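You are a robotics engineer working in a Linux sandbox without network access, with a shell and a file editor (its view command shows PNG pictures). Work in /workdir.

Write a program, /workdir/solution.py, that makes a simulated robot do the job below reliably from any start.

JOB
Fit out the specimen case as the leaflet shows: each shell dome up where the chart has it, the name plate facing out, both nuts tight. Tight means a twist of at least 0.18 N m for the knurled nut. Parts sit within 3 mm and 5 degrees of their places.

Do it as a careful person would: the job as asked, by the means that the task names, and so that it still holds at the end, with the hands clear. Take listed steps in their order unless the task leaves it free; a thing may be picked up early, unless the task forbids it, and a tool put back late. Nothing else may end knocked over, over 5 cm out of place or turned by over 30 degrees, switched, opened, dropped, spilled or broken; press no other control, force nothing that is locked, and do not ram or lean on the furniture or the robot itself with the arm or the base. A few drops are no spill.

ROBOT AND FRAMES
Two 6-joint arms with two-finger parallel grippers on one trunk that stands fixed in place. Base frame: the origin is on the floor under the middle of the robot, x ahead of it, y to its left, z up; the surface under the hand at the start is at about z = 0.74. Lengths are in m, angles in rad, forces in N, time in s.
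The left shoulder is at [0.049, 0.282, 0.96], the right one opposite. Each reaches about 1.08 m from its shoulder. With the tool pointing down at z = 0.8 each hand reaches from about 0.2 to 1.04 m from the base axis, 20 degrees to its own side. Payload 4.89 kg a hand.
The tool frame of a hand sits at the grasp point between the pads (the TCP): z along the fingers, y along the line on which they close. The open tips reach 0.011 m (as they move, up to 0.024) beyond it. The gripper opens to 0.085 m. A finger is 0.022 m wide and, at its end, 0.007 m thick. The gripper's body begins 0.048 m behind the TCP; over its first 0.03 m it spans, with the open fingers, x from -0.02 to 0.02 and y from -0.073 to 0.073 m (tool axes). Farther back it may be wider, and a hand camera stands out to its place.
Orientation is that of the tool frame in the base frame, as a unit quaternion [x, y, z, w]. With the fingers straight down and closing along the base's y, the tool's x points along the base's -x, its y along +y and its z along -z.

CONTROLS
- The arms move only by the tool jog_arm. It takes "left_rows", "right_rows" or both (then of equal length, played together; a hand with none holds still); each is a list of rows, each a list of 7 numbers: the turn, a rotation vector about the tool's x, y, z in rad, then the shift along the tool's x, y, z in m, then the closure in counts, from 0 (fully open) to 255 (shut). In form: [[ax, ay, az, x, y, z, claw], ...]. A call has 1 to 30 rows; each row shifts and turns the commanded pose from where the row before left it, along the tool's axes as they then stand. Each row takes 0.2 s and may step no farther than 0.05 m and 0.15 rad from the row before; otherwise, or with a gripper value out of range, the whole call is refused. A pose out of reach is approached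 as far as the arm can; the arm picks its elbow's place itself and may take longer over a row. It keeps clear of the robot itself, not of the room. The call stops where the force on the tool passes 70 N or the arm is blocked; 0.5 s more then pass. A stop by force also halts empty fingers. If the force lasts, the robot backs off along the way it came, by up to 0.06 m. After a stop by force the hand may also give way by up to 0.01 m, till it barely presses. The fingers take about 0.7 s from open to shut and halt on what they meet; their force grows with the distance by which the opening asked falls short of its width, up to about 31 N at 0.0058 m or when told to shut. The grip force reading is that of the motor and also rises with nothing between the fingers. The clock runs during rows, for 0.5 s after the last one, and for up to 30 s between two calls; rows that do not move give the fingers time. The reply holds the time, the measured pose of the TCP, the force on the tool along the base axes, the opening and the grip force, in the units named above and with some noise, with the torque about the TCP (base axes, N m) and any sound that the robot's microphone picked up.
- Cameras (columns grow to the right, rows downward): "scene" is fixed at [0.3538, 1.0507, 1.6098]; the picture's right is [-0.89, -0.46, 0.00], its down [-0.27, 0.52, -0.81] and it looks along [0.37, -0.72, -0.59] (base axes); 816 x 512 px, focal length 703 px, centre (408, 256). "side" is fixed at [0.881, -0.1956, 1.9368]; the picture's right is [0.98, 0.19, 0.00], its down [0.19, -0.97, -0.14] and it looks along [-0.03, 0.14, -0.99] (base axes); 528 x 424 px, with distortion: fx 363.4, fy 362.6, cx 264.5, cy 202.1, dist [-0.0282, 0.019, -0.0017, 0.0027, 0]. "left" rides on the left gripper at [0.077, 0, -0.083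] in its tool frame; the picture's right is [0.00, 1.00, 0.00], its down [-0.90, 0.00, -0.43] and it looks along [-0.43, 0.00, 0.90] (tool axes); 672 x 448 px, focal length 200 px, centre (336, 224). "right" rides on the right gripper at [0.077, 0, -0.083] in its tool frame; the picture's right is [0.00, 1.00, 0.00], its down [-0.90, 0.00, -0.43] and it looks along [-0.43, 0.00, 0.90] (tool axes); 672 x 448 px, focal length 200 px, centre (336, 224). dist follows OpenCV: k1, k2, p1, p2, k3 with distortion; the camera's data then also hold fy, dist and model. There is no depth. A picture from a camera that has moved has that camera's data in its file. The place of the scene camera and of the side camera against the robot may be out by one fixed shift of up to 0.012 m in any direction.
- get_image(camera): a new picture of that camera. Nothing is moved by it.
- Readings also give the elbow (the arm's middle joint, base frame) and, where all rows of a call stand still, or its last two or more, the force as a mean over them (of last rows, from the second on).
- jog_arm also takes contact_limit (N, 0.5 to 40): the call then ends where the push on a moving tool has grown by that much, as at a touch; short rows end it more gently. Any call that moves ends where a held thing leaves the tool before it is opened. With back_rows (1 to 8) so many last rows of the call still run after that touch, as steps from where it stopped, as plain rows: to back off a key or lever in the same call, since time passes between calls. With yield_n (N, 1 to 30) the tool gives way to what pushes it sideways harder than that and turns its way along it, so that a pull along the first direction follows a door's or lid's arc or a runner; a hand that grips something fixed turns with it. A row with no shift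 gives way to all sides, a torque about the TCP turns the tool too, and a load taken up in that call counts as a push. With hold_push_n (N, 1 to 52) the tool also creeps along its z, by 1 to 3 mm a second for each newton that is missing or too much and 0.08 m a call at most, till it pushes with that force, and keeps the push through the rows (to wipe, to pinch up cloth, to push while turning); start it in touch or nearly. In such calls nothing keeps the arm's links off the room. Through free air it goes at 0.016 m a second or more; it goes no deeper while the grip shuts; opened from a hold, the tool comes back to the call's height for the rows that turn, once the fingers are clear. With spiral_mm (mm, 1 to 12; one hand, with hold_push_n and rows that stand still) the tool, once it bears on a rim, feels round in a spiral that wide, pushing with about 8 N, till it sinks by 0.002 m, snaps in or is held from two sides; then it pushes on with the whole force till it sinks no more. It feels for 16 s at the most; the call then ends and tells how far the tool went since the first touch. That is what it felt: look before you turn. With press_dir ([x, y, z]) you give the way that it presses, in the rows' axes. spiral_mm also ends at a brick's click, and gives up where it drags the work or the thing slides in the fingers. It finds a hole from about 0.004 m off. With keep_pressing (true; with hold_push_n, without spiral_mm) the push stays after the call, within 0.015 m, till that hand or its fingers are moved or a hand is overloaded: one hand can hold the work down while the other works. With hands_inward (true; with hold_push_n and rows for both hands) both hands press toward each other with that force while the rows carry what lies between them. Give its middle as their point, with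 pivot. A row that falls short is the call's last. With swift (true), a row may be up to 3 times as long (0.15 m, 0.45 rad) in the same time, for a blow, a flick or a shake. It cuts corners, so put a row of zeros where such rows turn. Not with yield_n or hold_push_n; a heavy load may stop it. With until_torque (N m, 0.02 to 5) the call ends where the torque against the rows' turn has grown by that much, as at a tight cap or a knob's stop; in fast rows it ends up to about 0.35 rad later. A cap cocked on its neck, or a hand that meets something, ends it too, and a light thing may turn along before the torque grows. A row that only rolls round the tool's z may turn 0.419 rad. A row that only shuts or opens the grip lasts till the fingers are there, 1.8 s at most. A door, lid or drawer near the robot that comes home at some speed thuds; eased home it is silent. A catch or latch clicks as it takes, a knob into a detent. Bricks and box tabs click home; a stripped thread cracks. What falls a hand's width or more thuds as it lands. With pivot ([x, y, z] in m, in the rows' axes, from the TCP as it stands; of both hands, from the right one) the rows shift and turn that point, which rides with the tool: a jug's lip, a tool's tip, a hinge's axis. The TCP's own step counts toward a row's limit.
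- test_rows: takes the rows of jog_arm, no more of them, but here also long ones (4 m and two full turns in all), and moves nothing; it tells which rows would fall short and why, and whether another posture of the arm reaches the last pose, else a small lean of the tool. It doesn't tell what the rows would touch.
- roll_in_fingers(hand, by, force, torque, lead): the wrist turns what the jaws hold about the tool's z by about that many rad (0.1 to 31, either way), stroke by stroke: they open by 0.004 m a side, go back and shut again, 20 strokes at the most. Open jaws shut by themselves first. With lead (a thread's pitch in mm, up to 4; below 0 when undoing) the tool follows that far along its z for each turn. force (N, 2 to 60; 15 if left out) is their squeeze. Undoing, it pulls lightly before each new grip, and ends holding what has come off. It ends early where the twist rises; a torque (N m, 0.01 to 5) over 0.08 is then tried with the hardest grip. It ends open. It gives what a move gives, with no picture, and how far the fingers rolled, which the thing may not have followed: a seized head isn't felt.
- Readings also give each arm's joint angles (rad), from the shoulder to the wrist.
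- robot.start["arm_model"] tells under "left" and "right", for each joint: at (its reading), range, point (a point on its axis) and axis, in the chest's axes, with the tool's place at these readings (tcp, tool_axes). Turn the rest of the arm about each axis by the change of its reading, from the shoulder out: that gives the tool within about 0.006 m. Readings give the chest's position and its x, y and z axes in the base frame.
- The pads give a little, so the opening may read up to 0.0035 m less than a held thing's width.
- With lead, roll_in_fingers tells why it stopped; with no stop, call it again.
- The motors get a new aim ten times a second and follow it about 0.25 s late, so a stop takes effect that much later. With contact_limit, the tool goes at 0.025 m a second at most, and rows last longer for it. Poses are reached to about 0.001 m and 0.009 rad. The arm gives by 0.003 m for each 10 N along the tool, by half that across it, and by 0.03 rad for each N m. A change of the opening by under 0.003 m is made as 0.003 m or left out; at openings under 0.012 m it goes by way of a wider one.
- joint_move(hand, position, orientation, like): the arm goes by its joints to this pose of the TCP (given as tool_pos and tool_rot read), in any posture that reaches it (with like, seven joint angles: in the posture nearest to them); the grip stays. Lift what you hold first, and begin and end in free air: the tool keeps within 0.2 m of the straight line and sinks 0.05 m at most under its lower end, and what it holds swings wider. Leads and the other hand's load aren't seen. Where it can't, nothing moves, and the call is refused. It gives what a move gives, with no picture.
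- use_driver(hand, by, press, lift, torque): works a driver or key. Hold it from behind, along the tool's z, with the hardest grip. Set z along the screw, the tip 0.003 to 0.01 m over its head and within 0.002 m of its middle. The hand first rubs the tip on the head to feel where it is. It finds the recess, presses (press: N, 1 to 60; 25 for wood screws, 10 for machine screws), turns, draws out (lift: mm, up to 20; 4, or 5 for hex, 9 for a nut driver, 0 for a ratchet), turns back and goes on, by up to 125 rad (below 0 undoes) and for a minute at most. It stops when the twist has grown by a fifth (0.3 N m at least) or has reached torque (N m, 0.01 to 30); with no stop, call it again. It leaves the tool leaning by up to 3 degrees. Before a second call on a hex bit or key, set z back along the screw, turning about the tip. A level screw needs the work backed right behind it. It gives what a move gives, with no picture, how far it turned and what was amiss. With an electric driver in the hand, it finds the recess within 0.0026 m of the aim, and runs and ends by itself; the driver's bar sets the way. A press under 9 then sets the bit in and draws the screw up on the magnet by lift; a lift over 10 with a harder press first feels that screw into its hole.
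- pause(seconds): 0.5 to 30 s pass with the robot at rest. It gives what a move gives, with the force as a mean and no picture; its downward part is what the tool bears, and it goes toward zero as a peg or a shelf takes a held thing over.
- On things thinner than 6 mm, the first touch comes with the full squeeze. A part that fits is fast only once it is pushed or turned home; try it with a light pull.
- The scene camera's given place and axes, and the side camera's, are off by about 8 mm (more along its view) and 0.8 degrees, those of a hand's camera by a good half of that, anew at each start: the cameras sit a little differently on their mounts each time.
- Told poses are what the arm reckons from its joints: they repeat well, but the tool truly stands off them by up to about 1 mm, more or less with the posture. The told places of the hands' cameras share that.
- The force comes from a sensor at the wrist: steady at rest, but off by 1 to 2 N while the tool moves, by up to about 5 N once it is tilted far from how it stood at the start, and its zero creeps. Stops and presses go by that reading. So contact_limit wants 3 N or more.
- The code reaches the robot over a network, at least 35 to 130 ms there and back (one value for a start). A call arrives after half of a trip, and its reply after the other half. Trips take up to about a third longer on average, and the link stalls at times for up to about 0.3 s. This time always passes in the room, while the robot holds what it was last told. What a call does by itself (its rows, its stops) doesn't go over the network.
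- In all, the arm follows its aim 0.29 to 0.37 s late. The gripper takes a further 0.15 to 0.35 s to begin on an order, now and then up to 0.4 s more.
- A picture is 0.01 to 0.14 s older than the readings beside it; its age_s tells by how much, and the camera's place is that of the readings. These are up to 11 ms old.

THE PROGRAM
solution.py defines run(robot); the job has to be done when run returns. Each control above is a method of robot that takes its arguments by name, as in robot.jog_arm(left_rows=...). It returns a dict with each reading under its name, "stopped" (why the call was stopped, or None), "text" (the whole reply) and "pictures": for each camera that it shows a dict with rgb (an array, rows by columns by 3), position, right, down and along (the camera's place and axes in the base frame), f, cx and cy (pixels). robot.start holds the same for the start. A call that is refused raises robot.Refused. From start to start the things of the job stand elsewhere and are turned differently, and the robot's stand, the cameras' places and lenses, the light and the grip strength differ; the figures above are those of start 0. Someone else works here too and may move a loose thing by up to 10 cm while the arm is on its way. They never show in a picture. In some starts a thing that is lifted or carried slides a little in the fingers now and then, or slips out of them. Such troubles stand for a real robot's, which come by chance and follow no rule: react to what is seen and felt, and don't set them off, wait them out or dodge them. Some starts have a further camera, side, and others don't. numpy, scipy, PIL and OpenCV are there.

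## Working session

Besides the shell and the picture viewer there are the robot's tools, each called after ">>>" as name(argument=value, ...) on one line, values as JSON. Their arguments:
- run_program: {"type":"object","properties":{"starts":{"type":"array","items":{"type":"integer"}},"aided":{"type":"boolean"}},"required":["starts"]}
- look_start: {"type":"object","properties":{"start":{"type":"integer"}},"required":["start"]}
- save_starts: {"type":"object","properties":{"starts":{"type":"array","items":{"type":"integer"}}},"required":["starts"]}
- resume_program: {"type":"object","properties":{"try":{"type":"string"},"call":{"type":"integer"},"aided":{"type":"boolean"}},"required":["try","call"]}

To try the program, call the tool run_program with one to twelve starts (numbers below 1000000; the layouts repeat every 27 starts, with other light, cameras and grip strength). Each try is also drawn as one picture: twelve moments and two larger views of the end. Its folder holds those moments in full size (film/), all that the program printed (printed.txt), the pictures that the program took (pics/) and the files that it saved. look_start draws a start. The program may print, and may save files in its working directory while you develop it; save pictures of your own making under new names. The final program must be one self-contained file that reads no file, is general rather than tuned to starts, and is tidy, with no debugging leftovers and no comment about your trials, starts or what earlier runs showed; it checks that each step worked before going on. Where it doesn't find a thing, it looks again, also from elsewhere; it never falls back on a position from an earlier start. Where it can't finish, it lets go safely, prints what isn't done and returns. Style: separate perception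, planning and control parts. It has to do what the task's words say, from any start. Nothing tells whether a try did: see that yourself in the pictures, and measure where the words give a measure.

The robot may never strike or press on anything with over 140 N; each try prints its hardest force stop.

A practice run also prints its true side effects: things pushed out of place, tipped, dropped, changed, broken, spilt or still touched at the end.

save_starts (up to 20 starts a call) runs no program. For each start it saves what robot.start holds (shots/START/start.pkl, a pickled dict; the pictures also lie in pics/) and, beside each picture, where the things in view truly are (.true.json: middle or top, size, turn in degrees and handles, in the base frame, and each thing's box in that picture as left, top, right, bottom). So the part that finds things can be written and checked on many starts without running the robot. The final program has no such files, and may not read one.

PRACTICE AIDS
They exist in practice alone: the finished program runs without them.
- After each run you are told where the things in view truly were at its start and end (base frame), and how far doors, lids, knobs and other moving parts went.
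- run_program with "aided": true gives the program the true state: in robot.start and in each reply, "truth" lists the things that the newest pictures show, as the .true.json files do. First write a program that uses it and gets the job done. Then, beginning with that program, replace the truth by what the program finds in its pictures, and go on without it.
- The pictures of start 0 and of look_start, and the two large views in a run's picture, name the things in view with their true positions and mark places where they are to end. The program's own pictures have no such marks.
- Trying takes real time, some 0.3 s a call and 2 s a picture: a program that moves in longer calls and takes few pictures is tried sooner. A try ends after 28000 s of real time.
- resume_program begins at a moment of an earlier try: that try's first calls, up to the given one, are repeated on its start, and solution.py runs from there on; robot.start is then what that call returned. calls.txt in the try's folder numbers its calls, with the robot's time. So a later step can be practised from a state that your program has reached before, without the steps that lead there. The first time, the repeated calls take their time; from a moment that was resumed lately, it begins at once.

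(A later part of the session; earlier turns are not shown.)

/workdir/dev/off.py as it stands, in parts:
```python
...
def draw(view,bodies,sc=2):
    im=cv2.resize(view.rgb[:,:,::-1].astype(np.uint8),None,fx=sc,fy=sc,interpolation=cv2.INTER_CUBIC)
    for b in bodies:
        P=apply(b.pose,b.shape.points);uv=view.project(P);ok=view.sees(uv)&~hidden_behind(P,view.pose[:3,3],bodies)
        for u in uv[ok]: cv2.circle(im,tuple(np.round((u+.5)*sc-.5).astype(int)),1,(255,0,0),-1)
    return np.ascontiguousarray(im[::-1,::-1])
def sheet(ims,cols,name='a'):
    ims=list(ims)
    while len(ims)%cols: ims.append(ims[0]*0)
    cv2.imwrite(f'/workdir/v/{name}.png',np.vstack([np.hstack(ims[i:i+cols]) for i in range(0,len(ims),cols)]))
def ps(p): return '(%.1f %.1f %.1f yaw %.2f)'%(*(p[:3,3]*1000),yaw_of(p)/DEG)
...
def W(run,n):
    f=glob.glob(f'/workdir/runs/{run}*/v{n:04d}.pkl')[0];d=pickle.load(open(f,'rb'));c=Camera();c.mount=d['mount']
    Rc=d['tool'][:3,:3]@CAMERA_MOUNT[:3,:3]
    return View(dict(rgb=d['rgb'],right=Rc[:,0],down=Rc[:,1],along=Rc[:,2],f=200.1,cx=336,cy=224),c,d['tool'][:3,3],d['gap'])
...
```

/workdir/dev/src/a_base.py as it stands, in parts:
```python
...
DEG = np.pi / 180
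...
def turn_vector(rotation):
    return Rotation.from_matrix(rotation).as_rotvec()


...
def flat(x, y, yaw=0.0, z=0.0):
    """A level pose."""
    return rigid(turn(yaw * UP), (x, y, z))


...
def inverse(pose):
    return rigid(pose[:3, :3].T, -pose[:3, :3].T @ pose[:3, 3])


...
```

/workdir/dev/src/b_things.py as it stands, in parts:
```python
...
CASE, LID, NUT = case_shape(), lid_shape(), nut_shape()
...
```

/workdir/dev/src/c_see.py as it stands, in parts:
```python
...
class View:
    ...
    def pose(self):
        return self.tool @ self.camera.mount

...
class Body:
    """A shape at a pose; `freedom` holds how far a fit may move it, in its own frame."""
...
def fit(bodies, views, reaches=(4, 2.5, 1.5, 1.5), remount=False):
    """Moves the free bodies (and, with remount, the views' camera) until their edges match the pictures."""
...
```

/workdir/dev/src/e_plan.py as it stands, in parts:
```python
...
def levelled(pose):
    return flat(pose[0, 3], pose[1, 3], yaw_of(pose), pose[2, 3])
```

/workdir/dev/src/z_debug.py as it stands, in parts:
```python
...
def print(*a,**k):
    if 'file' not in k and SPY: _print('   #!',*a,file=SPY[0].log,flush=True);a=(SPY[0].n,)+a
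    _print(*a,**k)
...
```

```bash
cd /workdir/dev; sed -n 290,540p src/g_job.py; cat src/z_debug.py; cat build.py; cat off.py; cat lg.sh
```

```text
    # ---- Shells and nuts

    def survey_shells(self):
        hand, y = self.take_turn(self.left), self.case.pose[1, 3]
        stations = ((0.88, 0.2, 0.92), (0.86, 0.45, 0.95), (0.74, 0.36, 0.92))
        views = [self.look_from(hand, tool_pose(x, y + dy, z)) for x, dy, z in stations]
        wanted = [shell for shell in SHELLS.values() if shell not in self.pieces or not self.in_case(self.pieces[shell])]
        for name, (pose, score) in find_shells(views, wanted, self.obstacles()[:3]).items():
            note("found", name, ps(pose), score)
            self.pieces[SHELLS[name]] = pose

    def survey_nuts(self):
        hand, y = self.take_turn(self.right), self.rack[1, 3]
        stations = ((0.74, -0.1, 0.93), (0.88, -0.28, 0.95), (0.74, -0.3, 0.93))
        views = [self.look_from(hand, tool_pose(x, y + dy, z)) for x, dy, z in stations]
        wanted = [nut for nut in NUTS if nut not in self.pieces or not self.in_case(self.pieces[nut])]
        for nut, pose in zip(wanted, find_nuts(views, self.obstacles()[:3])):
            note("found", nut.name, ps(pose))
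            self.pieces[nut] = pose

    def know_place(self, piece):
        if piece not in self.pieces:
            self.survey_nuts() if piece in NUTS else self.survey_shells()
        if piece not in self.pieces:
            raise Trouble(f"the {piece.name} wasn't found")

    def sight(self, hand, piece):
        """Finds a piece exactly, from straight above."""
        for _ in range(4):
            rough = self.pieces[piece]
            lean = least_lean(hand.side, rough)
            view = self.look_from(hand, look_pose(hand.side, rough, 0.165 + 0.03 * (lean > 0), 0, lean))
            if self.in_case(rough) and piece not in NUTS:
                self.refit(self.case, view, self.seated)
            least = 0.35 if self.in_case(rough) else 0.55
            for radius in (0.02, 0.11):
                pose, score = locate_piece(view, piece, rough, radius)
                note("sight", piece.name, radius, ps(pose), score, "in case", ps(inverse(self.case.pose) @ pose))
                if score > least:
                    break
            else:
                break
            self.pieces[piece] = self.on_ground(pose)
            if distance(pose, rough) < 0.012:
                return self.pieces[piece]
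        del self.pieces[piece]
        raise Trouble(f"the {piece.name} is not where it was")

    def take_piece(self, hand, piece, yaws=None):
        pose = self.pieces[piece]
        grip, width = piece_grip(hand.side, piece, pose, self.obstacles(piece), yaws)
        hand.opening = width + (0.004 if self.in_case(pose) else 0.012)
        spare = tip_reach(width) - tip_reach(hand.opening)
        hand.travel(raised(grip, 0.045 if self.in_case(pose) else 0.03))
        short = hand.touch(raised(grip, -spare - 0.004), 3)
        note("take", piece.name, "width", width / MM, "short", short / MM, "yaw", tool_yaw(grip) / DEG)
        if short > 0.009:
            raise Trouble(f"the fingers met something beside the {piece.name}")
        hand.go(raised(hand.aim, spare + 0.0012))
        hand.grasp(width, 0.02)
        note("gap", hand.gap / MM)
        return inverse(hand.pose) @ pose

    def carry_piece(self, hand, piece, in_hand, pose):
        """Carries a piece, and keeps track of where it would have fallen."""
        try:
            hand.carry(pose, in_hand)
        finally:
            self.pieces[piece] = self.on_ground(hand.pose @ in_hand)

    def put_piece(self, hand, piece, in_hand, pose, height=0.0):
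        """Lowers what the hand holds until it bears, or to that height, and lets go."""
        short = hand.touch(raised(pose, height or -0.004), 3)
        note("put", short / MM, hand.gap / MM)
        self.pieces[piece] = self.on_ground(hand.pose @ in_hand)
        hand.set_opening(hand.gap + 0.0045)
        hand.go(raised(hand.aim, 0.035), step=0.01)

    def relay(self, hand, piece, other):
        """Brings a piece to where the other hand, which may be the same, can take it upright."""
        spot = free_spot({hand.side, other.side}, self.pieces[piece], self.obstacles(piece))
        in_hand = self.take_piece(hand, piece)
        pose = shifted(hand.pose, spot[:3, 3] - self.pieces[piece][:3, 3])
        self.carry_piece(hand, piece, in_hand, raised(pose, 0.012))
        self.put_piece(hand, piece, in_hand, pose)

    def hands_for(self, piece, place):
        """The hand that takes the piece where it lies, and the hand that puts it in its place."""
        hands = (self.left, self.right)
        costs = {(taker, putter): least_lean(taker.side, self.pieces[piece]) + 9 * least_lean(putter.side, place)
                 + 0.01 * (taker is not putter) + 0.001 * (taker.aim[2, 3] > 0.97) for taker in hands for putter in hands}
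        return min(costs, key=costs.get)

    def fetch(self, piece, place):
        """Sees to it that a hand which reaches the place can take the piece upright. Returns that hand."""
        for _ in range(3):
            self.know_place(piece)
            hand, putter = self.hands_for(piece, place)
            self.sight(self.take_turn(hand), piece)
            if self.in_case(self.pieces[piece]) or hand is putter and not least_lean(hand.side, self.pieces[piece]):
                return hand
            self.relay(hand, piece, putter)
        raise Trouble(f"the {piece.name} could not be brought within reach")

    def steer(self, hand, shell, place):
        """Moves a shell within its cell, with the fingertips on its dome."""
        pose = self.pieces[shell]
        cell = self.case.pose @ nearest_cell(inverse(self.case.pose) @ pose)
        grip, hand.opening = steering_grip(shell, pose, flat(*cell[:2, 3], yaw_of(self.case.pose), cell[2, 3]))
        hand.travel(raised(grip, 0.035))
        short = hand.touch(raised(grip, -0.005), 3)
        angle = wrap(yaw_of(inverse(pose) @ place), np.pi) * shell.oblong
        note("steer", short / MM, angle / DEG, (place[:2, 3] - pose[:2, 3]) / MM)
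        hand.go(flat(*place[:2, 3], angle) @ flat(*-pose[:2, 3]) @ hand.aim, step=0.003)
        hand.go(raised(hand.aim, 0.035), step=0.01)
        self.pieces[shell] = place

    def place_shell(self, shell):
        seat, steered = cell_seat(shell.name), 0
        for _ in range(8):
            hand = self.fetch(shell, self.case.pose @ seat)
            pose, place = self.pieces[shell], self.case.pose @ seat
            diagonals = yaw_of(self.case.pose) + np.array([DIAGONAL, -DIAGONAL])
            yaws = None
            if self.in_case(pose):
                cell = self.case.pose @ nearest_cell(inverse(self.case.pose) @ pose)
                at_home = distance(cell, place) < MM
                if not at_home:
                    place = flat(*cell[:2, 3], diagonals[0], cell[2, 3])
                    yaws = np.array([yaw_of(pose)]) if shell.oblong else diagonals
                if not in_place(shell, pose, place) and steered < 3:
                    self.steer(hand, shell, place)
                    steered += 1
                    continue
                if at_home:
                    return
            in_hand, place, steered = self.take_piece(hand, shell, yaws), self.case.pose @ seat, 0
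            yaw = (tool_yaw(place @ inverse(in_hand)) if shell.oblong
                   else min(diagonals, key=lambda diagonal: abs(wrap(diagonal, np.pi) - tool_yaw(hand.aim))))
            self.carry_piece(hand, shell, in_hand, raised(tool_for(place, in_hand, yaw), 0.04))
            self.refit(self.case, hand.look(), self.seated)
            goal = tool_for(self.case.pose @ seat, in_hand, yaw + yaw_of(inverse(place) @ self.case.pose @ seat))
            hand.go(raised(goal, 0.04))
            self.put_piece(hand, shell, in_hand, goal, release_height(shell))
        raise Trouble(f"the {shell.name} didn't come to its place")

    # ---- Lid and nuts

    def fit_lid(self):
        hand, seat = self.right, inverse(self.case.pose) @ squared(self.case.pose @ SEAT_LID)
        in_hand = self.grip_knob(self.case.pose @ seat)
        hand.go(pulled_in("right", raised(hand.aim, 0.02)), step=0.01)
        self.lid.freedom = LID_IN_FINGERS
        for radius in (2.2 * MM, 3 * MM, 3 * MM):
            hand.carry(raised(self.case.pose @ seat @ inverse(in_hand), STUD_TOP - CASE_TOP + 0.006), in_hand)
            in_hand = self.line_up(hand, self.lid, in_hand, seat, 0.7 * MM)
            hand.touch(raised(hand.aim, TABLE + STUD_TOP - 0.0015 - (hand.aim @ in_hand)[2, 3]), 3, 0.001)
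            hand.go(*spiral(hand.aim, radius, 3 * MM))
            hand.touch(raised(hand.aim, -0.02), 8)
            note("lid", ps(inverse(self.case.pose @ seat) @ hand.pose @ in_hand))
            if (hand.pose @ in_hand)[2, 3] < TABLE + CASE_TOP + 2.5 * MM:
                hand.set_opening(0.04)
                hand.go(raised(hand.aim, 0.03))
                self.lid.pose = self.case.pose @ seat
                return
        raise Trouble("the lid didn't go down over the studs")

    def follow_lid(self, view):
        """Finds the shut case by its lid."""
        before = self.lid.pose
        self.refit(self.lid, view)
        self.case.pose = self.lid.pose @ inverse(before) @ self.case.pose

    def fit_nut(self, number):
        nut, seat = NUTS[number], sorted(SEAT_NUTS, key=lambda seat: -(self.case.pose @ seat)[1, 3])[number]
        hand = self.fetch(nut, self.case.pose @ seat)
        in_hand = self.take_piece(hand, nut)
        above = raised(seat, STUD_TOP - seat[2, 3] + 0.006)
        self.carry_piece(hand, nut, in_hand, tool_for(self.case.pose @ above, in_hand, 0))
        self.follow_lid(hand.look())
        hand.go(tool_for(self.case.pose @ above, in_hand, 0))
        hand.touch(raised(hand.aim, -0.015), 3, 0.001)
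        for radius in (2 * MM, 3.5 * MM, 5 * MM, None):
            note("nut", ps(inverse(self.case.pose @ seat) @ hand.pose @ in_hand))
            if (hand.pose @ in_hand)[2, 3] < TABLE + STUD_TOP - 3.5 * MM:
                break
            if not radius:
                raise Trouble("a nut didn't go onto its stud")
            hand.go(*spiral(hand.aim, radius, 1.5 * MM))
            hand.touch(raised(hand.aim, -0.009), 3, 0.001)
        hand.check_hold()
        if not any(hand.screw(31, 1.0, NUT_TORQUE) for _ in range(6)):
            raise Trouble("a nut didn't get tight")
        note("nut", ps(inverse(self.case.pose @ seat) @ hand.pose @ in_hand))
        probe = self.case.pose @ seat @ grip_at(0, 0, NUT_HEIGHT, tool_yaw(hand.aim) - yaw_of(self.case.pose), 0, 0.015)
        hand.go(raised(hand.aim, 0.025))
        hand.set_opening(0.015)
        short = hand.touch(raised(probe, -0.004), 3)
        hand.go(raised(hand.aim, 0.03))
        note("probe", short / MM)
        if not 1 * MM < short < 6.5 * MM:
            raise Trouble("a nut is not down on the lid")

    def return_case(self):
        hand, target = self.right, squared(self.case_start @ SEAT_LID)
        in_hand = self.grip_knob(target)
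        hand.move(target @ inverse(in_hand), step=0.005, contact_limit=15)
        self.case.pose = levelled(hand.pose @ in_hand) @ inverse(self.lid.pose) @ self.case.pose
        self.lid.pose = at_height(levelled(hand.pose @ in_hand), target[2, 3])
        hand.set_opening(0.04)
        hand.go(raised(hand.aim, 0.03))

    # ---- The whole job

    def let_go(self):
        """Sets down what a hand still holds, and draws both hands back."""
        for hand in (self.left, self.right):
            if hand.holding:
                hand.touch(raised(hand.aim, -0.08), 3)
                hand.set_opening(hand.gap + 0.006)
            hand.move(pulled_in(hand.side, at_height(hand.aim, max(CLEAR_Z, hand.aim[2, 3]))))

    def keep_trying(self, name, step, *arguments):
        for _ in range(4):
            try:
                step(*arguments)
                note(self.checkpoint(name))
                return True
            except Trouble as trouble:
                print(f"{name}: {trouble}")
                self.let_go()
        return False

    def steps(self):
        yield "finding the things", self.survey
        yield "bringing the case within reach", self.bring_case_near
        for hand in (self.left, self.right):
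            yield f"calibrating the {hand.side} camera", self.recalibrate, hand
        yield "long divider", self.fit_long
        for number in range(4):
            yield f"short divider {number + 1}", self.fit_short, number
        for shell in sorted(SHELLS.values(), key=lambda shell: (self.case.pose @ cell_seat(shell.name))[1, 3]):
            yield shell.name, self.place_shell, shell
        yield "name plate", self.fit_plate
        yield "lid", self.fit_lid
        for number, nut in enumerate(NUTS):
            yield nut.name, self.fit_nut, number
        yield "putting the case back", self.return_case
import pickle,os,traceback
def ps(p): return '(%.1f %.1f %.1f yaw %.2f)'%(*(p[:3,3]*1000),yaw_of(p)/DEG)
def ms(c):
    d=inverse(CAMERA_MOUNT)@c.mount;return np.round(np.r_[d[:3,3],turn_vector(d[:3,:3])]*1000,1)
class Spy:
    def __init__(s,r): s.r=r;s.start=r.start;s.Refused=r.Refused;s.n=CALL0;s.log=open('log.txt','w')
    def __getattr__(s,name):
        def f(**kw):
            o=getattr(s.r,name)(**kw);s.n+=1
            side='left' if 'left_rows' in kw or kw.get('hand')=='left' else 'right'
            if name not in('get_image','test_rows'):
                print(s.n,name,side,len(kw.get(side+'_rows',[])),{k:v for k,v in kw.items() if 'rows' not in k},'t',o['time'],o[side+'_tool_pos'],o[side+'_tool_rot'],'F',o[side+'_ft_force'],'M',o[side+'_moment'],'gap',o[side+'_finger_gap'],o[side+'_finger_force'],o['stopped'],'|',' '.join(l for l in o['text'].split('\n') if not l.startswith(('left_','right_','chest','time'))),file=s.log,flush=True)
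            else: print(s.n,name,kw.get('camera'),file=s.log,flush=True)
            return o
        return f
_print=print
def fmt(x):
    if isinstance(x,(float,np.floating)): return '%.2f'%x
    if isinstance(x,np.ndarray): return str(np.round(x,2))
    return str(x)
def note(*a):
    if a and a[0] is not None: _print('   #',*map(fmt,a),file=SPY[0].log,flush=True)
def print(*a,**k):
    if 'file' not in k and SPY: _print('   #!',*a,file=SPY[0].log,flush=True);a=(SPY[0].n,)+a
    _print(*a,**k)
SPY=[]
_look=Hand.look
def _look2(self):
    v=_look(self);v.n=SPY[0].n
    pickle.dump(dict(rgb=v.rgb.astype(np.uint8),tool=v.tool,mount=v.camera.mount,gap=self.gap,side=self.side),open('v%04d.pkl'%v.n,'wb'));return v
Hand.look=_look2
def dump(job):
    bodies=[]
    def d(o):
        if isinstance(o,Body):
            if not any(o is b for b in bodies): bodies.append(o)
            return ('Body',[k for k,v in globals().items() if v is o.shape][0],o.pose,o.freedom,[o is b for b in bodies].index(True))
        if isinstance(o,Hand): return ('Hand',o.aim,o.opening,o.camera.mount)
        if isinstance(o,list): return ('list',[d(x) for x in o])
        if isinstance(o,dict): return ('dict',{getattr(k,'name',k):d(x) for k,x in o.items()})
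        if isinstance(o,Piece): return ('piece',o.name)
        return ('raw',o)
    return {k:d(v) for k,v in vars(job).items()}
BODIES={}
def undump(d,old=None):
    P={**SHELLS,**{n.name:n for n in NUTS}}
    if d[0]=='Body': return BODIES.setdefault(d[4],Body(globals()[d[1]],d[2],d[3]))
    if d[0]=='Hand': old.aim,old.opening,old.camera.mount=d[1:];return old
    if d[0]=='list': return [undump(x) for x in d[1]]
    if d[0]=='dict': return {P.get(k,k):undump(x) for k,x in d[1].items()}
    if d[0]=='piece': return P[d[1]]
    return d[1]
def _cp(job,name):
    pickle.dump((SPY[0].n,dump(job)),open('state_%s.pkl'%name.replace(' ','_'),'wb'));note('DONE',name)
Job.checkpoint=_cp
def _diag(job,strip):
    if getattr(job,'diag',None)!=id(strip):
        job.diag=id(strip);p=job.right.pose
        for dx,dy,yaw in ((0,0,0),(0,.08,-60),(0,-.08,60)): job.look_from(job.right,look_pose('right',shifted(p,(dx,dy,0)),.22,yaw*DEG))
Job.diagnose=_diag
def run(robot):
    SPY.clear();BODIES.clear();SPY.append(Spy(robot));job=Job(SPY[0])
    if STATE:
        import base64
        for k,d in pickle.loads(base64.b64decode(STATE)).items(): setattr(job,k,undump(d,getattr(job,k,None)))
    try:
        for st in STAGES:
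            if '\n' in st: exec(st,dict(globals(),job=job,self=job,R=job.right,L=job.left));continue
            first,last=st.replace('_',' ').split(':');on=not first
            for name,*rest in job.steps():
                on=on or name==first
                if on and not job.keep_trying(name,*rest):
                    print('FAILED',name)
                    if name[:4] in('find','brin','cali') or name=='lid': break
                if name==last: break
        for h in (job.left,job.right): job.park(h)
    except Exception: print(traceback.format_exc()[-700:])
# python3 build.py stage1,stage2 [state.pkl]   |  python3 build.py final
import sys,glob,pickle,base64
src=''.join(open(f).read() for f in sorted(glob.glob('/workdir/dev/src/[a-y]_*.py')))
if sys.argv[1]=='final': src=''.join(l for l in src.splitlines(True) if not l.lstrip().startswith('note(')).rstrip()+'\n'
else:
    st,n=None,0
    if len(sys.argv)>2:
        n,d=pickle.load(open(sys.argv[2],'rb'));n=int(sys.argv[3]) if len(sys.argv)>3 else n;st=base64.b64encode(pickle.dumps(d)).decode();print('resume at call',n)
    stages=[open(s[1:]).read() if s[0]=='@' else s for s in sys.argv[1].split(',')]
    src+=f"STAGES={stages!r}\nSTATE={st!r}\nCALL0={n}\n"+open('/workdir/dev/src/z_debug.py').read()
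open('/workdir/solution.py','w').write(src);compile(src,'s','exec')
# offline helpers
import glob,pickle,json,sys,time,os
for _f in sorted(glob.glob('/workdir/dev/src/[a-y]_*.py')): exec(compile(open(_f).read(),_f,'exec'))
def V(f,cam):
    p=pickle.load(open(f,'rb'));return View(p,cam,p['tp'],p['gap'])
def truth(s):
    out={}
    for f in glob.glob(f'/workdir/shots/{s}/pics/*.true.json'):
        d=json.load(open(f));d=d if isinstance(d,list) else d.get('things',d)
        for t in d: out[(t['name'],tuple(t['centre']))]=t
    return list(out.values())
def draw(view,bodies,sc=2):
    im=cv2.resize(view.rgb[:,:,::-1].astype(np.uint8),None,fx=sc,fy=sc,interpolation=cv2.INTER_CUBIC)
    for b in bodies:
        P=apply(b.pose,b.shape.points);uv=view.project(P);ok=view.sees(uv)&~hidden_behind(P,view.pose[:3,3],bodies)
        for u in uv[ok]: cv2.circle(im,tuple(np.round((u+.5)*sc-.5).astype(int)),1,(255,0,0),-1)
    return np.ascontiguousarray(im[::-1,::-1])
def sheet(ims,cols,name='a'):
    ims=list(ims)
    while len(ims)%cols: ims.append(ims[0]*0)
    cv2.imwrite(f'/workdir/v/{name}.png',np.vstack([np.hstack(ims[i:i+cols]) for i in range(0,len(ims),cols)]))
def ps(p): return '(%.1f %.1f %.1f yaw %.2f)'%(*(p[:3,3]*1000),yaw_of(p)/DEG)
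def ms(c):
    d=inverse(CAMERA_MOUNT)@c.mount;return np.round(np.r_[d[:3,3],turn_vector(d[:3,:3])]*1000,1)
def W(run,n):
    f=glob.glob(f'/workdir/runs/{run}*/v{n:04d}.pkl')[0];d=pickle.load(open(f,'rb'));c=Camera();c.mount=d['mount']
    Rc=d['tool'][:3,:3]@CAMERA_MOUNT[:3,:3]
    return View(dict(rgb=d['rgb'],right=Rc[:,0],down=Rc[:,1],along=Rc[:,2],f=200.1,cx=336,cy=224),c,d['tool'][:3,3],d['gap'])
def state(run,st): return pickle.load(open(glob.glob(f'/workdir/runs/{run}*/state_{st}.pkl')[0],'rb'))[1]
#!/bin/bash
# lg.sh run from to
f=$(ls -d /workdir/runs/$1*|head -1)/log.txt
awk -v a=$2 -v b=$3 '{ if ($1 ~ /^[0-9]+$/) n=$1; if (n>=a && n<=b) print }' $f | sed -e 's/| \(left\|right\) joints allow[^]]*\]//' -e 's/jog_arm //' -e 's/; the commanded pose now.*got//' -e 's/ None//' -e 's/ {}//' | cut -c1-${4:-230}
```

```bash
cd /workdir/runs; ls 026_start100 | grep -v '^v0' | head -60; for s in 100 102 104; do grep -h roll_in 026_start$s/log.txt | sed -e 's/\[[^]]*\] \[[^]]*\] F/F/' | cut -c1-420 | head -7; echo; done
```

```text
calls.txt
film
film.png
log.txt
pics
printed.txt
solution.py
state_bringing_the_case_within_reach.pkl
state_calibrating_the_left_camera.pkl
state_calibrating_the_right_camera.pkl
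state_cushion_star.pkl
state_fan_scallop.pkl
state_finding_the_things.pkl
state_first_nut.pkl
state_lid.pkl
state_long_divider.pkl
state_putting_the_case_back.pkl
state_ribbed_cockle.pkl
state_rock_mussel.pkl
state_sea_urchin.pkl
state_second_nut.pkl
state_short_divider_1.pkl
state_short_divider_2.pkl
state_short_divider_3.pkl
state_short_divider_4.pkl
state_spotted_cowrie.pkl
state_turban_snail.pkl
state_violet_snail.pkl
state_wedge_clam.pkl
state_young_paua.pkl
429 roll_in_fingers right 0 {'hand': 'right', 'by': 31, 'lead': 1.0, 'torque': 0.28} t 966.6 F [-0.4, 0.6, 0.1] M [-0.08, -0.04, 0.04] gap 0.0388 0.1 None | fingers rolled: 17.977 strokes: 7
430 roll_in_fingers right 0 {'hand': 'right', 'by': 31, 'lead': 1.0, 'torque': 0.28} t 1029.8 F [-0.5, 0.2, 0.5] M [-0.04, -0.08, 0.02] gap 0.0384 0.0 None | fingers rolled: 15.708 strokes: 6
431 roll_in_fingers right 0 {'hand': 'right', 'by': 31, 'lead': 1.0, 'torque': 0.28} t 1096.8 F [-0.6, 0.4, 0.2] M [-0.05, -0.09, 0.04] gap 0.0384 0.1 None | fingers rolled: 12.566 strokes: 7
432 roll_in_fingers right 0 {'hand': 'right', 'by': 31, 'lead': 1.0, 'torque': 0.28} t 1181.2 F [-0.7, 0.4, 0.3] M [-0.06, -0.1, 0.03] gap 0.0388 0.0 None | fingers rolled: 10.804 strokes: 9
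433 roll_in_fingers right 0 {'hand': 'right', 'by': 31, 'lead': 1.0, 'torque': 0.28} t 1260.3 F [-0.6, 0.6, 0.1] M [-0.07, -0.11, 0.03] gap 0.0392 0.1 None | fingers rolled: 13.003 strokes: 9
434 roll_in_fingers right 0 {'hand': 'right', 'by': 31, 'lead': 1.0, 'torque': 0.28} t 1322.5 F [-0.5, 0.8, 0.2] M [-0.1, -0.09, 0.01] gap 0.0384 0.0 None | fingers rolled: 13.788 strokes: 5
450 roll_in_fingers right 0 {'hand': 'right', 'by': 31, 'lead': 1.0, 'torque': 0.28} t 1418.4 F [-0.4, 0.3, -0.5] M [-0.04, -0.09, 0.01] gap 0.0384 0.1 None | fingers rolled: 14.661 strokes: 6

476 roll_in_fingers right 0 {'hand': 'right', 'by': 31, 'lead': 1.0, 'torque': 0.28} t 978.2 F [0.2, -0.5, -0.2] M [0.1, 0.04, 0.03] gap 0.0384 0.0 None | fingers rolled: 17.802 strokes: 7
477 roll_in_fingers right 0 {'hand': 'right', 'by': 31, 'lead': 1.0, 'torque': 0.28} t 1040.6 F [0.4, -0.4, -0.3] M [0.09, 0.06, 0.03] gap 0.038 0.1 None | fingers rolled: 15.708 strokes: 6
478 roll_in_fingers right 0 {'hand': 'right', 'by': 31, 'lead': 1.0, 'torque': 0.28} t 1075.8 F [0.2, -0.1, -0.3] M [0.04, 0.03, 0.03] gap 0.0384 0.0 the twist at the wrist rose to the torque asked for | fingers rolled: 4.014 strokes: 4 stopped: the twist at the wrist rose to the torque asked for
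496 roll_in_fingers right 0 {'hand': 'right', 'by': 31, 'lead': 1.0, 'torque': 0.28} t 1179.9 F [0.0, 0.0, -0.3] M [0.01, -0.02, 0.0] gap 0.0384 0.1 None | fingers rolled: 18.326 strokes: 7
497 roll_in_fingers right 0 {'hand': 'right', 'by': 31, 'lead': 1.0, 'torque': 0.28} t 1242.6 F [-0.3, -0.4, -0.1] M [0.07, -0.06, 0.04] gap 0.0384 0.1 None | fingers rolled: 15.708 strokes: 6
498 roll_in_fingers right 0 {'hand': 'right', 'by': 31, 'lead': 1.0, 'torque': 0.28} t 1278.3 F [-0.2, 0.0, 0.2] M [0.02, -0.03, 0.04] gap 0.0384 0.1 the twist at the wrist rose to the torque asked for | fingers rolled: 3.997 strokes: 4 stopped: the twist at the wrist rose to the torque asked for

452 roll_in_fingers right 0 {'hand': 'right', 'by': 31, 'lead': 1.0, 'torque': 0.28} t 956.5 F [1.4, 0.1, -0.8] M [-0.02, 0.19, 0.01] gap 0.0378 0.1 None | fingers rolled: 17.802 strokes: 7
453 roll_in_fingers right 0 {'hand': 'right', 'by': 31, 'lead': 1.0, 'torque': 0.28} t 1019.3 F [0.9, 0.0, -0.1] M [0.0, 0.12, 0.0] gap 0.0378 0.1 None | fingers rolled: 15.708 strokes: 6
454 roll_in_fingers right 0 {'hand': 'right', 'by': 31, 'lead': 1.0, 'torque': 0.28} t 1065.5 F [1.2, 0.1, 0.0] M [-0.01, 0.16, 0.01] gap 0.0378 0.0 the twist at the wrist rose to the torque asked for | fingers rolled: 6.72 strokes: 5 stopped: the twist at the wrist rose to the torque asked for
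472 roll_in_fingers right 0 {'hand': 'right', 'by': 31, 'lead': 1.0, 'torque': 0.28} t 1168.9 F [0.8, 0.0, -1.0] M [0.0, 0.11, 0.0] gap 0.0378 0.1 None | fingers rolled: 18.326 strokes: 7
473 roll_in_fingers right 0 {'hand': 'right', 'by': 31, 'lead': 1.0, 'torque': 0.28} t 1230.5 F [1.4, 0.1, -0.7] M [-0.02, 0.2, 0.0] gap 0.0378 0.1 None | fingers rolled: 15.708 strokes: 6
474 roll_in_fingers right 0 {'hand': 'right', 'by': 31, 'lead': 1.0, 'torque': 0.28} t 1264.7 F [1.4, 0.4, 0.4] M [-0.06, 0.2, 0.0] gap 0.0378 0.0 the twist at the wrist rose to the torque asked for | fingers rolled: 3.578 strokes: 4 stopped: the twist at the wrist rose to the torque asked for
```

```bash
cd /workdir/runs; grep -h "left the tool" */log.txt | cut -c1-330; nproc; free -g
```

```text
183 jog_arm left 28 {} t 373.9 [0.7726, 0.3265, 0.8284] [-0.389, 0.921, 0.003, 0.0] F [-0.1, 0.1, -0.2] M [-0.04, -0.01, -0.01] gap 0.0 26.3 stopped in row 5 (left hand): the held thing left the tool; the commanded pose is now the measured one | left joints allow a turn about the tool's z of: [3.665, -2.269] stopped in row 5 (le
   #! wedge clam: the left hand was stopped: stopped in row 5 (left hand): the held thing left the tool; the commanded pose is now the measured one
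213 jog_arm left 2 {} t 426.1 [0.7394, 0.2996, 0.8182] [0.141, 0.99, -0.002, -0.002] F [-0.3, -0.5, -0.1] M [0.09, -0.02, 0.01] gap 0.0 11.7 stopped in row 2 (left hand): the held thing left the tool; the commanded pose is now the measured one | left joints allow a turn about the tool's z of: [2.618, -3.316] stopped in row 2 (le
27 jog_arm right 16 {} t 58.3 [0.7089, -0.2038, 0.8389] [-0.008, 0.994, 0.001, 0.105] F [-0.1, -0.2, -0.5] M [0.03, -0.03, 0.03] gap 0.0 21.9 stopped in row 13 (right hand): the held thing left the tool; the commanded pose is now the measured one | right joints allow a turn about the tool's z of: [2.793, -3.142] stopped in row 1
   #! bringing the case within reach: the right hand was stopped: stopped in row 13 (right hand): the held thing left the tool; the commanded pose is now the measured one
234 jog_arm left 14 {} t 475.4 [0.9644, 0.1989, 0.8215] [-0.01, 0.999, -0.001, 0.051] F [-0.5, 0.0, 0.7] M [-0.02, -0.05, -0.01] gap 0.0133 1.9 stopped in row 4 (left hand): the held thing left the tool; the commanded pose is now the measured one | left joints allow a turn about the tool's z of: [3.142, -2.793] stopped in row 4 
   #! cushion star: the left hand was stopped: stopped in row 4 (left hand): the held thing left the tool; the commanded pose is now the measured one
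260 jog_arm left 1 {} t 528.9 [0.9678, 0.3125, 0.7649] [0.057, 0.998, -0.003, 0.025] F [-0.5, -1.1, 1.9] M [0.07, -0.03, 0.01] gap 0.0222 39.8 stopped in row 1 (left hand): the held thing left the tool; the commanded pose is now the measured one | left joints allow a turn about the tool's z of: [2.793, -3.142] stopped in row 1 (
2
               total        used        free      shared  buff/cache   available
Mem:               3           0           3           0           0           3
Swap:              0           0           0
```

```bash
cd /workdir/runs; grep -h roll_in 026*/log.txt | sed -e 's/.*| fingers rolled: [-0-9.]* strokes: [0-9]*//' | sort | uniq -c; grep -n "roll_in" 026_start100/log.txt | sed -e 's/\[[^]]*\] \[[^]]*\] F/F/' | cut -c1-330 | sed -n '7,30p'; sed -n '/^41[5-9] /,/^429 /p' 026_start100/log.txt | cut -c1-250 | tail -22; cat 026_start100/printed.txt | tail -30 | cut -c1-400
```

```text
     36 
      1  stopped: it turns too hard, or the strokes slip, at about 0.23 N m
      2  stopped: it turns too hard, or the strokes slip, at about 0.24 N m
      1  stopped: it turns too hard, or the strokes slip, at about 0.27 N m
      8  stopped: the twist at the wrist rose to the torque asked for
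656:450 roll_in_fingers right 0 {'hand': 'right', 'by': 31, 'lead': 1.0, 'torque': 0.28} t 1418.4 F [-0.4, 0.3, -0.5] M [-0.04, -0.09, 0.01] gap 0.0384 0.1 None | fingers rolled: 14.661 strokes: 6
657:451 roll_in_fingers right 0 {'hand': 'right', 'by': 31, 'lead': 1.0, 'torque': 0.28} t 1471.8 F [-0.2, 0.8, 0.1] M [-0.11, -0.03, 0.02] gap 0.0388 0.2 it turns too hard, or the strokes slip, at about 0.23 N m | fingers rolled: 7.767 strokes: 5 stopped: it turns too hard, or the strokes slip, at about 0.23 N m
658:452 roll_in_fingers right 0 {'hand': 'right', 'by': 31, 'lead': 1.0, 'torque': 0.28} t 1544.1 F [0.0, 0.7, 0.1] M [-0.08, -0.03, 0.03] gap 0.0388 0.1 None | fingers rolled: 16.755 strokes: 6
659:453 roll_in_fingers right 0 {'hand': 'right', 'by': 31, 'lead': 1.0, 'torque': 0.28} t 1609.9 F [-0.3, 0.8, 0.2] M [-0.11, -0.05, 0.03] gap 0.0384 0.0 None | fingers rolled: 12.566 strokes: 7
660:454 roll_in_fingers right 0 {'hand': 'right', 'by': 31, 'lead': 1.0, 'torque': 0.28} t 1681.2 F [0.0, 0.9, 0.3] M [-0.12, -0.03, 0.01] gap 0.0384 0.0 None | fingers rolled: 15.708 strokes: 6
661:455 roll_in_fingers right 0 {'hand': 'right', 'by': 31, 'lead': 1.0, 'torque': 0.28} t 1753.7 F [0.0, 0.2, -0.2] M [-0.02, 0.0, 0.04] gap 0.0384 0.1 None | fingers rolled: 15.708 strokes: 6
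684:471 roll_in_fingers right 0 {'hand': 'right', 'by': 31, 'lead': 1.0, 'torque': 0.28} t 1855.9 F [-0.4, 0.5, 0.3] M [-0.07, -0.08, -0.01] gap 0.0384 0.2 None | fingers rolled: 14.678 strokes: 7
685:472 roll_in_fingers right 0 {'hand': 'right', 'by': 31, 'lead': 1.0, 'torque': 0.28} t 1927.8 F [-0.4, 0.4, 0.3] M [-0.05, -0.1, 0.01] gap 0.0384 0.1 None | fingers rolled: 15.708 strokes: 6
686:473 roll_in_fingers right 0 {'hand': 'right', 'by': 31, 'lead': 1.0, 'torque': 0.28} t 1999.8 F [-0.1, 0.4, 0.6] M [-0.05, -0.04, 0.02] gap 0.0384 0.1 None | fingers rolled: 15.708 strokes: 6
687:474 roll_in_fingers right 0 {'hand': 'right', 'by': 31, 'lead': 1.0, 'torque': 0.28} t 2059.8 F [0.0, 0.4, -0.4] M [-0.08, -0.04, 0.02] gap 0.0388 0.1 None | fingers rolled: 12.741 strokes: 5
688:475 roll_in_fingers right 0 {'hand': 'right', 'by': 31, 'lead': 1.0, 'torque': 0.28} t 2101.1 F [-0.5, 0.0, 0.2] M [-0.01, -0.1, 0.02] gap 0.0388 0.1 it turns too hard, or the strokes slip, at about 0.24 N m | fingers rolled: 4.468 strokes: 4 stopped: it turns too hard, or the strokes slip, at about 0.24 N m
689:476 roll_in_fingers right 0 {'hand': 'right', 'by': 31, 'lead': 1.0, 'torque': 0.28} t 2160.9 F [-0.4, 0.6, 0.0] M [-0.06, -0.08, 0.03] gap 0.0384 0.1 None | fingers rolled: 13.614 strokes: 5
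716:495 roll_in_fingers right 0 {'hand': 'right', 'by': 31, 'lead': 1.0, 'torque': 0.28} t 2274.0 F [-0.2, 0.1, 0.3] M [0.0, -0.05, 0.01] gap 0.0384 0.0 None | fingers rolled: 14.678 strokes: 7
717:496 roll_in_fingers right 0 {'hand': 'right', 'by': 31, 'lead': 1.0, 'torque': 0.28} t 2345.7 F [-0.3, 0.3, 0.3] M [-0.06, -0.07, 0.03] gap 0.0384 0.0 None | fingers rolled: 15.708 strokes: 6
718:497 roll_in_fingers right 0 {'hand': 'right', 'by': 31, 'lead': 1.0, 'torque': 0.28} t 2417.3 F [-0.1, 0.1, 0.5] M [-0.03, -0.03, 0.05] gap 0.0384 0.0 None | fingers rolled: 15.708 strokes: 6
719:498 roll_in_fingers right 0 {'hand': 'right', 'by': 31, 'lead': 1.0, 'torque': 0.28} t 2470.5 F [0.1, 0.6, 0.5] M [-0.07, -0.02, 0.04] gap 0.0388 0.0 it turns too hard, or the strokes slip, at about 0.27 N m | fingers rolled: 7.487 strokes: 5 stopped: it turns too hard, or the strokes slip, at about 0.27 N m
720:499 roll_in_fingers right 0 {'hand': 'right', 'by': 31, 'lead': 1.0, 'torque': 0.28} t 2548.8 F [0.2, 0.5, 0.3] M [-0.07, 0.0, 0.03] gap 0.0392 0.0 None | fingers rolled: 10.838 strokes: 8
721:500 roll_in_fingers right 0 {'hand': 'right', 'by': 31, 'lead': 1.0, 'torque': 0.28} t 2631.1 F [-0.2, 0.7, -0.1] M [-0.1, -0.05, 0.03] gap 0.0376 0.1 the twist at the wrist rose to the torque asked for | fingers rolled: 12.654 strokes: 9 stopped: the twist at the wrist rose to the torque asked for
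752:521 roll_in_fingers right 0 {'hand': 'right', 'by': 31, 'lead': 1.0, 'torque': 0.28} t 2745.6 F [-0.3, 0.5, 0.2] M [-0.08, -0.07, 0.02] gap 0.0384 0.0 None | fingers rolled: 18.326 strokes: 7
753:522 roll_in_fingers right 0 {'hand': 'right', 'by': 31, 'lead': 1.0, 'torque': 0.28} t 2809.2 F [-0.5, 0.3, 0.1] M [-0.03, -0.12, 0.04] gap 0.0384 0.1 None | fingers rolled: 15.708 strokes: 6
754:523 roll_in_fingers right 0 {'hand': 'right', 'by': 31, 'lead': 1.0, 'torque': 0.28} t 2869.6 F [-0.2, 0.4, 0.1] M [-0.07, -0.07, 0.02] gap 0.0384 0.0 None | fingers rolled: 7.278 strokes: 6
755:524 roll_in_fingers right 0 {'hand': 'right', 'by': 31, 'lead': 1.0, 'torque': 0.28} t 2900.2 F [-0.7, 0.6, 0.1] M [-0.06, -0.17, 0.0] gap 0.0384 0.0 it turns too hard, or the strokes slip, at about 0.24 N m | fingers rolled: 3.054 strokes: 4 stopped: it turns too hard, or the strokes slip, at about 0.24 N m
756:525 roll_in_fingers right 0 {'hand': 'right', 'by': 31, 'lead': 1.0, 'torque': 0.28} t 2961.6 F [-0.2, 0.8, 0.3] M [-0.11, -0.08, 0.04] gap 0.0384 0.0 None | fingers rolled: 10.297 strokes: 6
757:526 roll_in_fingers right 0 {'hand': 'right', 'by': 31, 'lead': 1.0, 'torque': 0.28} t 3016.2 F [-0.6, 0.6, -0.2] M [-0.05, -0.12, 0.01] gap 0.0384 0.0 the twist at the wrist rose to the torque asked for | fingers rolled: 6.405 strokes: 6 stopped: the twist at the wrist rose to the torque asked for
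415 get_image right
416 jog_arm right 6 {} t 876.8 [0.7393, -0.6395, 0.93] [0.0, 1.0, 0.0, -0.001] F [0.1, 0.7, 0.4] M [-0.08, 0.0, 0.02] gap 0.0848 0.1 None | right joints allow a turn about the tool's z of: [3.491, -2.443]
417 get_image right
   # found first nut (677.5 -578.5 740.0 yaw 0.00)
   # found second nut (632.5 -421.0 740.0 yaw 0.00)
418 jog_arm right 5 {} t 880.3 [0.7535, -0.5786, 0.8217] [-0.001, 1.0, 0.0, -0.002] F [-0.6, 0.4, 0.9] M [-0.04, -0.12, 0.03] gap 0.0848 0.0 None | right joints allow a turn about the tool's z of: [3.316, -2.618]
419 get_image right
   # sight first nut 0.02 (677.6 -578.4 740.0 yaw 0.00) 1.24 in case (475.8 -45.7 0.0 yaw 92.59)
420 jog_arm right 4 {} t 882.1 [0.6771, -0.5787, 0.7941] [0.0, 1.0, 0.0, 0.0] F [-0.2, -0.2, 0.9] M [0.04, -0.04, 0.02] gap 0.0376 0.0 None | right joints allow a turn about the tool's z of: [3.491, -2.443]
421 jog_arm right 15 {'contact_limit': 3} t 885.9 [0.6769, -0.5783, 0.7629] [0.0, 1.0, 0.0, -0.001] F [-0.2, 0.2, 1.2] M [-0.03, -0.05, 0.07] gap 0.0376 0.0 stopped in row 15 (right hand): the force on the tool changed by as much as was asked; the co
   # take first nut width 26.00 short 4.60 yaw -0.00
422 jog_arm right 1 {} t 886.8 [0.6769, -0.5784, 0.7648] [0.0, 1.0, 0.0, -0.001] F [-0.2, 0.3, 0.3] M [-0.06, -0.05, 0.05] gap 0.0376 0.1 None | right joints allow a turn about the tool's z of: [3.491, -2.443]
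423 jog_arm right 1 {} t 888.2 [0.6769, -0.5784, 0.7648] [0.0, 1.0, 0.0, -0.001] F [-0.2, 0.3, 0.4] M [-0.04, -0.06, 0.05] gap 0.0256 19.8 None | right joints allow a turn about the tool's z of: [3.491, -2.443]
   # gap 25.60
424 jog_arm right 28 {} t 894.7 [0.7332, -0.1083, 0.8282] [0.0, 1.0, 0.0, -0.001] F [-0.6, -0.3, -0.3] M [0.06, -0.11, 0.03] gap 0.0256 20.1 None | right joints allow a turn about the tool's z of: [2.793, -3.316]
425 jog_arm right 10 {} t 897.4 [0.7532, 0.0685, 0.8235] [0.0, 1.0, 0.0, -0.001] F [-0.5, -0.4, 0.3] M [0.03, -0.08, 0.05] gap 0.0256 19.8 None | right joints allow a turn about the tool's z of: [2.618, -3.491]
426 get_image right
   # refit lid 0 (745.8 -104.6 778.2 yaw -92.59) 0.86 168 moved 1.17
427 jog_arm right 1 {} t 898.6 [0.7531, 0.0684, 0.8246] [0.0, 1.0, 0.0, -0.001] F [-0.6, 0.0, 0.2] M [-0.03, -0.1, 0.04] gap 0.0256 19.7 None | right joints allow a turn about the tool's z of: [2.618, -3.491]
428 jog_arm right 16 {'contact_limit': 3} t 902.2 [0.7527, 0.0686, 0.8128] [0.0, 1.0, 0.0, -0.001] F [-1.2, 0.3, 0.8] M [-0.03, -0.04, 0.05] gap 0.0256 19.5 stopped in row 15 (right hand): the force on the tool changed by as much as was asked; the co
   # nut (0.7 -0.2 5.6 yaw 92.59)
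429 roll_in_fingers right 0 {'hand': 'right', 'by': 31, 'lead': 1.0, 'torque': 0.28} t 966.6 [0.7525, 0.0676, 0.8104] [0.906, 0.423, 0.005, -0.007] F [-0.4, 0.6, 0.1] M [-0.08, -0.04, 0.04] gap 0.0388 0.1 None | fingers rolled: 17.977 strokes: 7
379 name plate: the name plate didn't go into its holder
389 name plate: a part has left the rack
391 name plate: a part has left the rack
393 name plate: a part has left the rack
395 FAILED name plate
434 first nut: a nut didn't get tight
455 first nut: a nut didn't get tight
476 first nut: a nut didn't get tight
```

```bash
cd /workdir/dev; ./lg.sh 026_start103 20 60 200; ls ../runs/026_start103/v*.pkl | head -40 | tr '\n' ' '
```

```text
20 get_image left
   # left camera [ 4.1  3.  -2.1 -7.1 -0.9 -4.3] 0.94
   # DONE finding the things
21 left 13 t 45.5 [0.5604, 0.5002, 0.9807] [0.0, 1.0, 0.0, 0.001] F [0.1, 0.0, -0.3] M [0.01, 0.02, 0.0] gap 0.0853 0.1 
22 right 15 t 49.2 [0.7761, -0.0512, 0.8473] [0.001, 1.0, 0.001, 0.001] F [-0.7, 0.7, -0.3] M [-0.1, -0.11, 0.0] gap 0.0853 0.0 
23 get_image right
   # refit lid 0 (699.2 -50.8 739.6 yaw -89.24) 0.88 198 moved 0.36
24 right 6 t 51.1 [0.6944, -0.0514, 0.7986] [-0.008, 0.994, -0.001, 0.105] F [0.0, -0.7, -0.5] M [0.09, -0.01, 0.06] gap 0.0397 0.1 
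25 right 11 {'contact_limit': 4.0} t 54.0 [0.6947, -0.0518, 0.7717] [-0.007, 0.994, -0.001, 0.105] F [0.2, -0.4, -0.8] M [0.07, 0.01, 0.04] gap 0.0397 0.1 
26 right 1 t 55.3 [0.6945, -0.0517, 0.7729] [-0.007, 0.994, 0.0, 0.105] F [0.2, 0.6, -0.4] M [0.18, 0.1, 0.04] gap 0.0227 26.8 
27 right 16 t 58.3 [0.7089, -0.2038, 0.8389] [-0.008, 0.994, 0.001, 0.105] F [-0.1, -0.2, -0.5] M [0.03, -0.03, 0.03] gap 0.0 21.9 stopped in row 13 (right hand): the held thing left the tool; the com
   #! bringing the case within reach: the right hand was stopped: stopped in row 13 (right hand): the held thing left the tool; the commanded pose is now the measured one
28 left 1 t 59.2 [0.5605, 0.4998, 0.9808] [-0.001, 1.0, 0.0, 0.0] F [0.1, 0.3, 0.4] M [-0.04, -0.01, 0.0] gap 0.0853 0.0 
29 right 1 t 60.1 [0.709, -0.2039, 0.8389] [-0.008, 0.994, -0.001, 0.104] F [0.5, -0.2, -0.8] M [0.03, 0.07, 0.04] gap 0.0 22.4 
30 right 7 t 63.2 [0.776, -0.0504, 0.8464] [-0.001, 1.0, -0.002, 0.0] F [0.1, -0.6, -0.3] M [0.07, 0.02, 0.03] gap 0.0853 0.1 
31 get_image right
   # refit lid 0 (699.5 -50.9 742.5 yaw -87.61) 0.28 205 moved 0.28
   # refit lid 0.33 (717.5 -164.8 741.0 yaw -87.08) 0.59 242 moved 115.42
   #! bringing the case within reach: the lid is not where it was
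32 left 1 t 64.6 [0.5605, 0.4998, 0.9808] [-0.001, 1.0, 0.0, 0.0] F [-0.2, 0.5, 0.1] M [-0.07, -0.02, 0.0] gap 0.0853 0.0 
33 right 1 t 65.5 [0.7761, -0.0507, 0.8466] [-0.001, 1.0, -0.001, 0.0] F [-0.2, -0.7, -0.4] M [0.1, -0.02, 0.03] gap 0.0853 0.0 
34 right 3 t 66.7 [0.7761, -0.0507, 0.8466] [-0.001, 1.0, -0.001, 0.0] F [-0.2, -0.7, -0.2] M [0.11, -0.03, 0.03] gap 0.0853 0.0 
35 get_image right
   # refit lid 0 (699.5 -50.8 742.3 yaw -87.70) 0.28 204 moved 0.29
   # refit lid 0.33 (718.1 -164.9 741.1 yaw -86.82) 0.56 245 moved 115.61
   #! bringing the case within reach: the lid is not where it was
36 left 1 t 68.2 [0.5605, 0.4997, 0.9808] [-0.001, 1.0, 0.0, 0.0] F [-0.2, 0.6, -0.3] M [-0.07, -0.03, -0.01] gap 0.0853 0.0 
37 right 1 t 69.0 [0.776, -0.0507, 0.8466] [-0.001, 1.0, -0.001, 0.0] F [-0.1, -0.9, -0.2] M [0.12, -0.02, 0.03] gap 0.0853 0.1 
38 right 3 t 70.3 [0.776, -0.0507, 0.8466] [-0.001, 1.0, -0.001, 0.0] F [0.0, -0.6, -0.1] M [0.09, 0.01, 0.03] gap 0.0853 0.1 
39 get_image right
   # refit lid 0 (699.3 -49.9 742.2 yaw -87.78) 0.30 203 moved 0.95
   # refit lid 0.33 (718.0 -164.8 741.2 yaw -86.85) 0.57 245 moved 115.55
   #! bringing the case within reach: the lid is not where it was
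40 left 1 t 71.8 [0.5605, 0.4998, 0.9808] [-0.001, 1.0, 0.0, 0.0] F [-0.2, 0.7, -0.1] M [-0.1, -0.03, 0.0] gap 0.0853 0.1 
41 right 1 t 72.6 [0.776, -0.0507, 0.8466] [-0.001, 1.0, -0.001, 0.0] F [0.1, -0.6, -0.4] M [0.08, 0.02, 0.03] gap 0.0853 0.1 
   #! FAILED bringing the case within reach
42 right 15 t 76.3 [0.561, -0.5011, 0.9798] [-0.001, 1.0, -0.001, 0.001] F [0.1, -0.4, 0.1] M [0.07, 0.02, 0.01] gap 0.0853 0.0 
../runs/026_start103/v0003.pkl ../runs/026_start103/v0005.pkl ../runs/026_start103/v0007.pkl ../runs/026_start103/v0009.pkl ../runs/026_start103/v0011.pkl ../runs/026_start103/v0014.pkl ../runs/026_start103/v0016.pkl ../runs/026_start103/v0018.pkl ../runs/026_start103/v0020.pkl ../runs/026_start103/v0023.pkl ../runs/026_start103/v0031.pkl ../runs/026_start103/v0035.pkl ../runs/026_start103/v0039.pkl 
```

```bash
cd /workdir/dev; cat > t11.py <<'E'
from off import *
v=W('026_start103',31)
b=Body(LID,flat(.7175,-.1648,-87.08*DEG,.741),np.array([.02,.02,.02,.1,.1,.1]))
for i in range(3):
    fit([b],[v],(8,6,4,2.5,1.5,1.5));print(ps(b.pose),b.support,b.seen,turn_vector(inverse(levelled(b.pose))[:3,:3]@b.pose[:3,:3])/DEG)
sheet([draw(v,[b])],1)
E
python3 t11.py
```

```text
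(717.6 -164.0 740.2 yaw -86.94) 0.4730290456431535 241 [-2.66371257 -0.34873808 -0.008108  ]
(717.4 -164.9 741.2 yaw -87.06) 0.5743801652892562 242 [-1.11414410e-01  3.61073260e-01  3.51063466e-04]
(717.7 -164.1 740.3 yaw -86.89) 0.46443514644351463 239 [-3.12444763 -0.28436606 -0.00775545]
```

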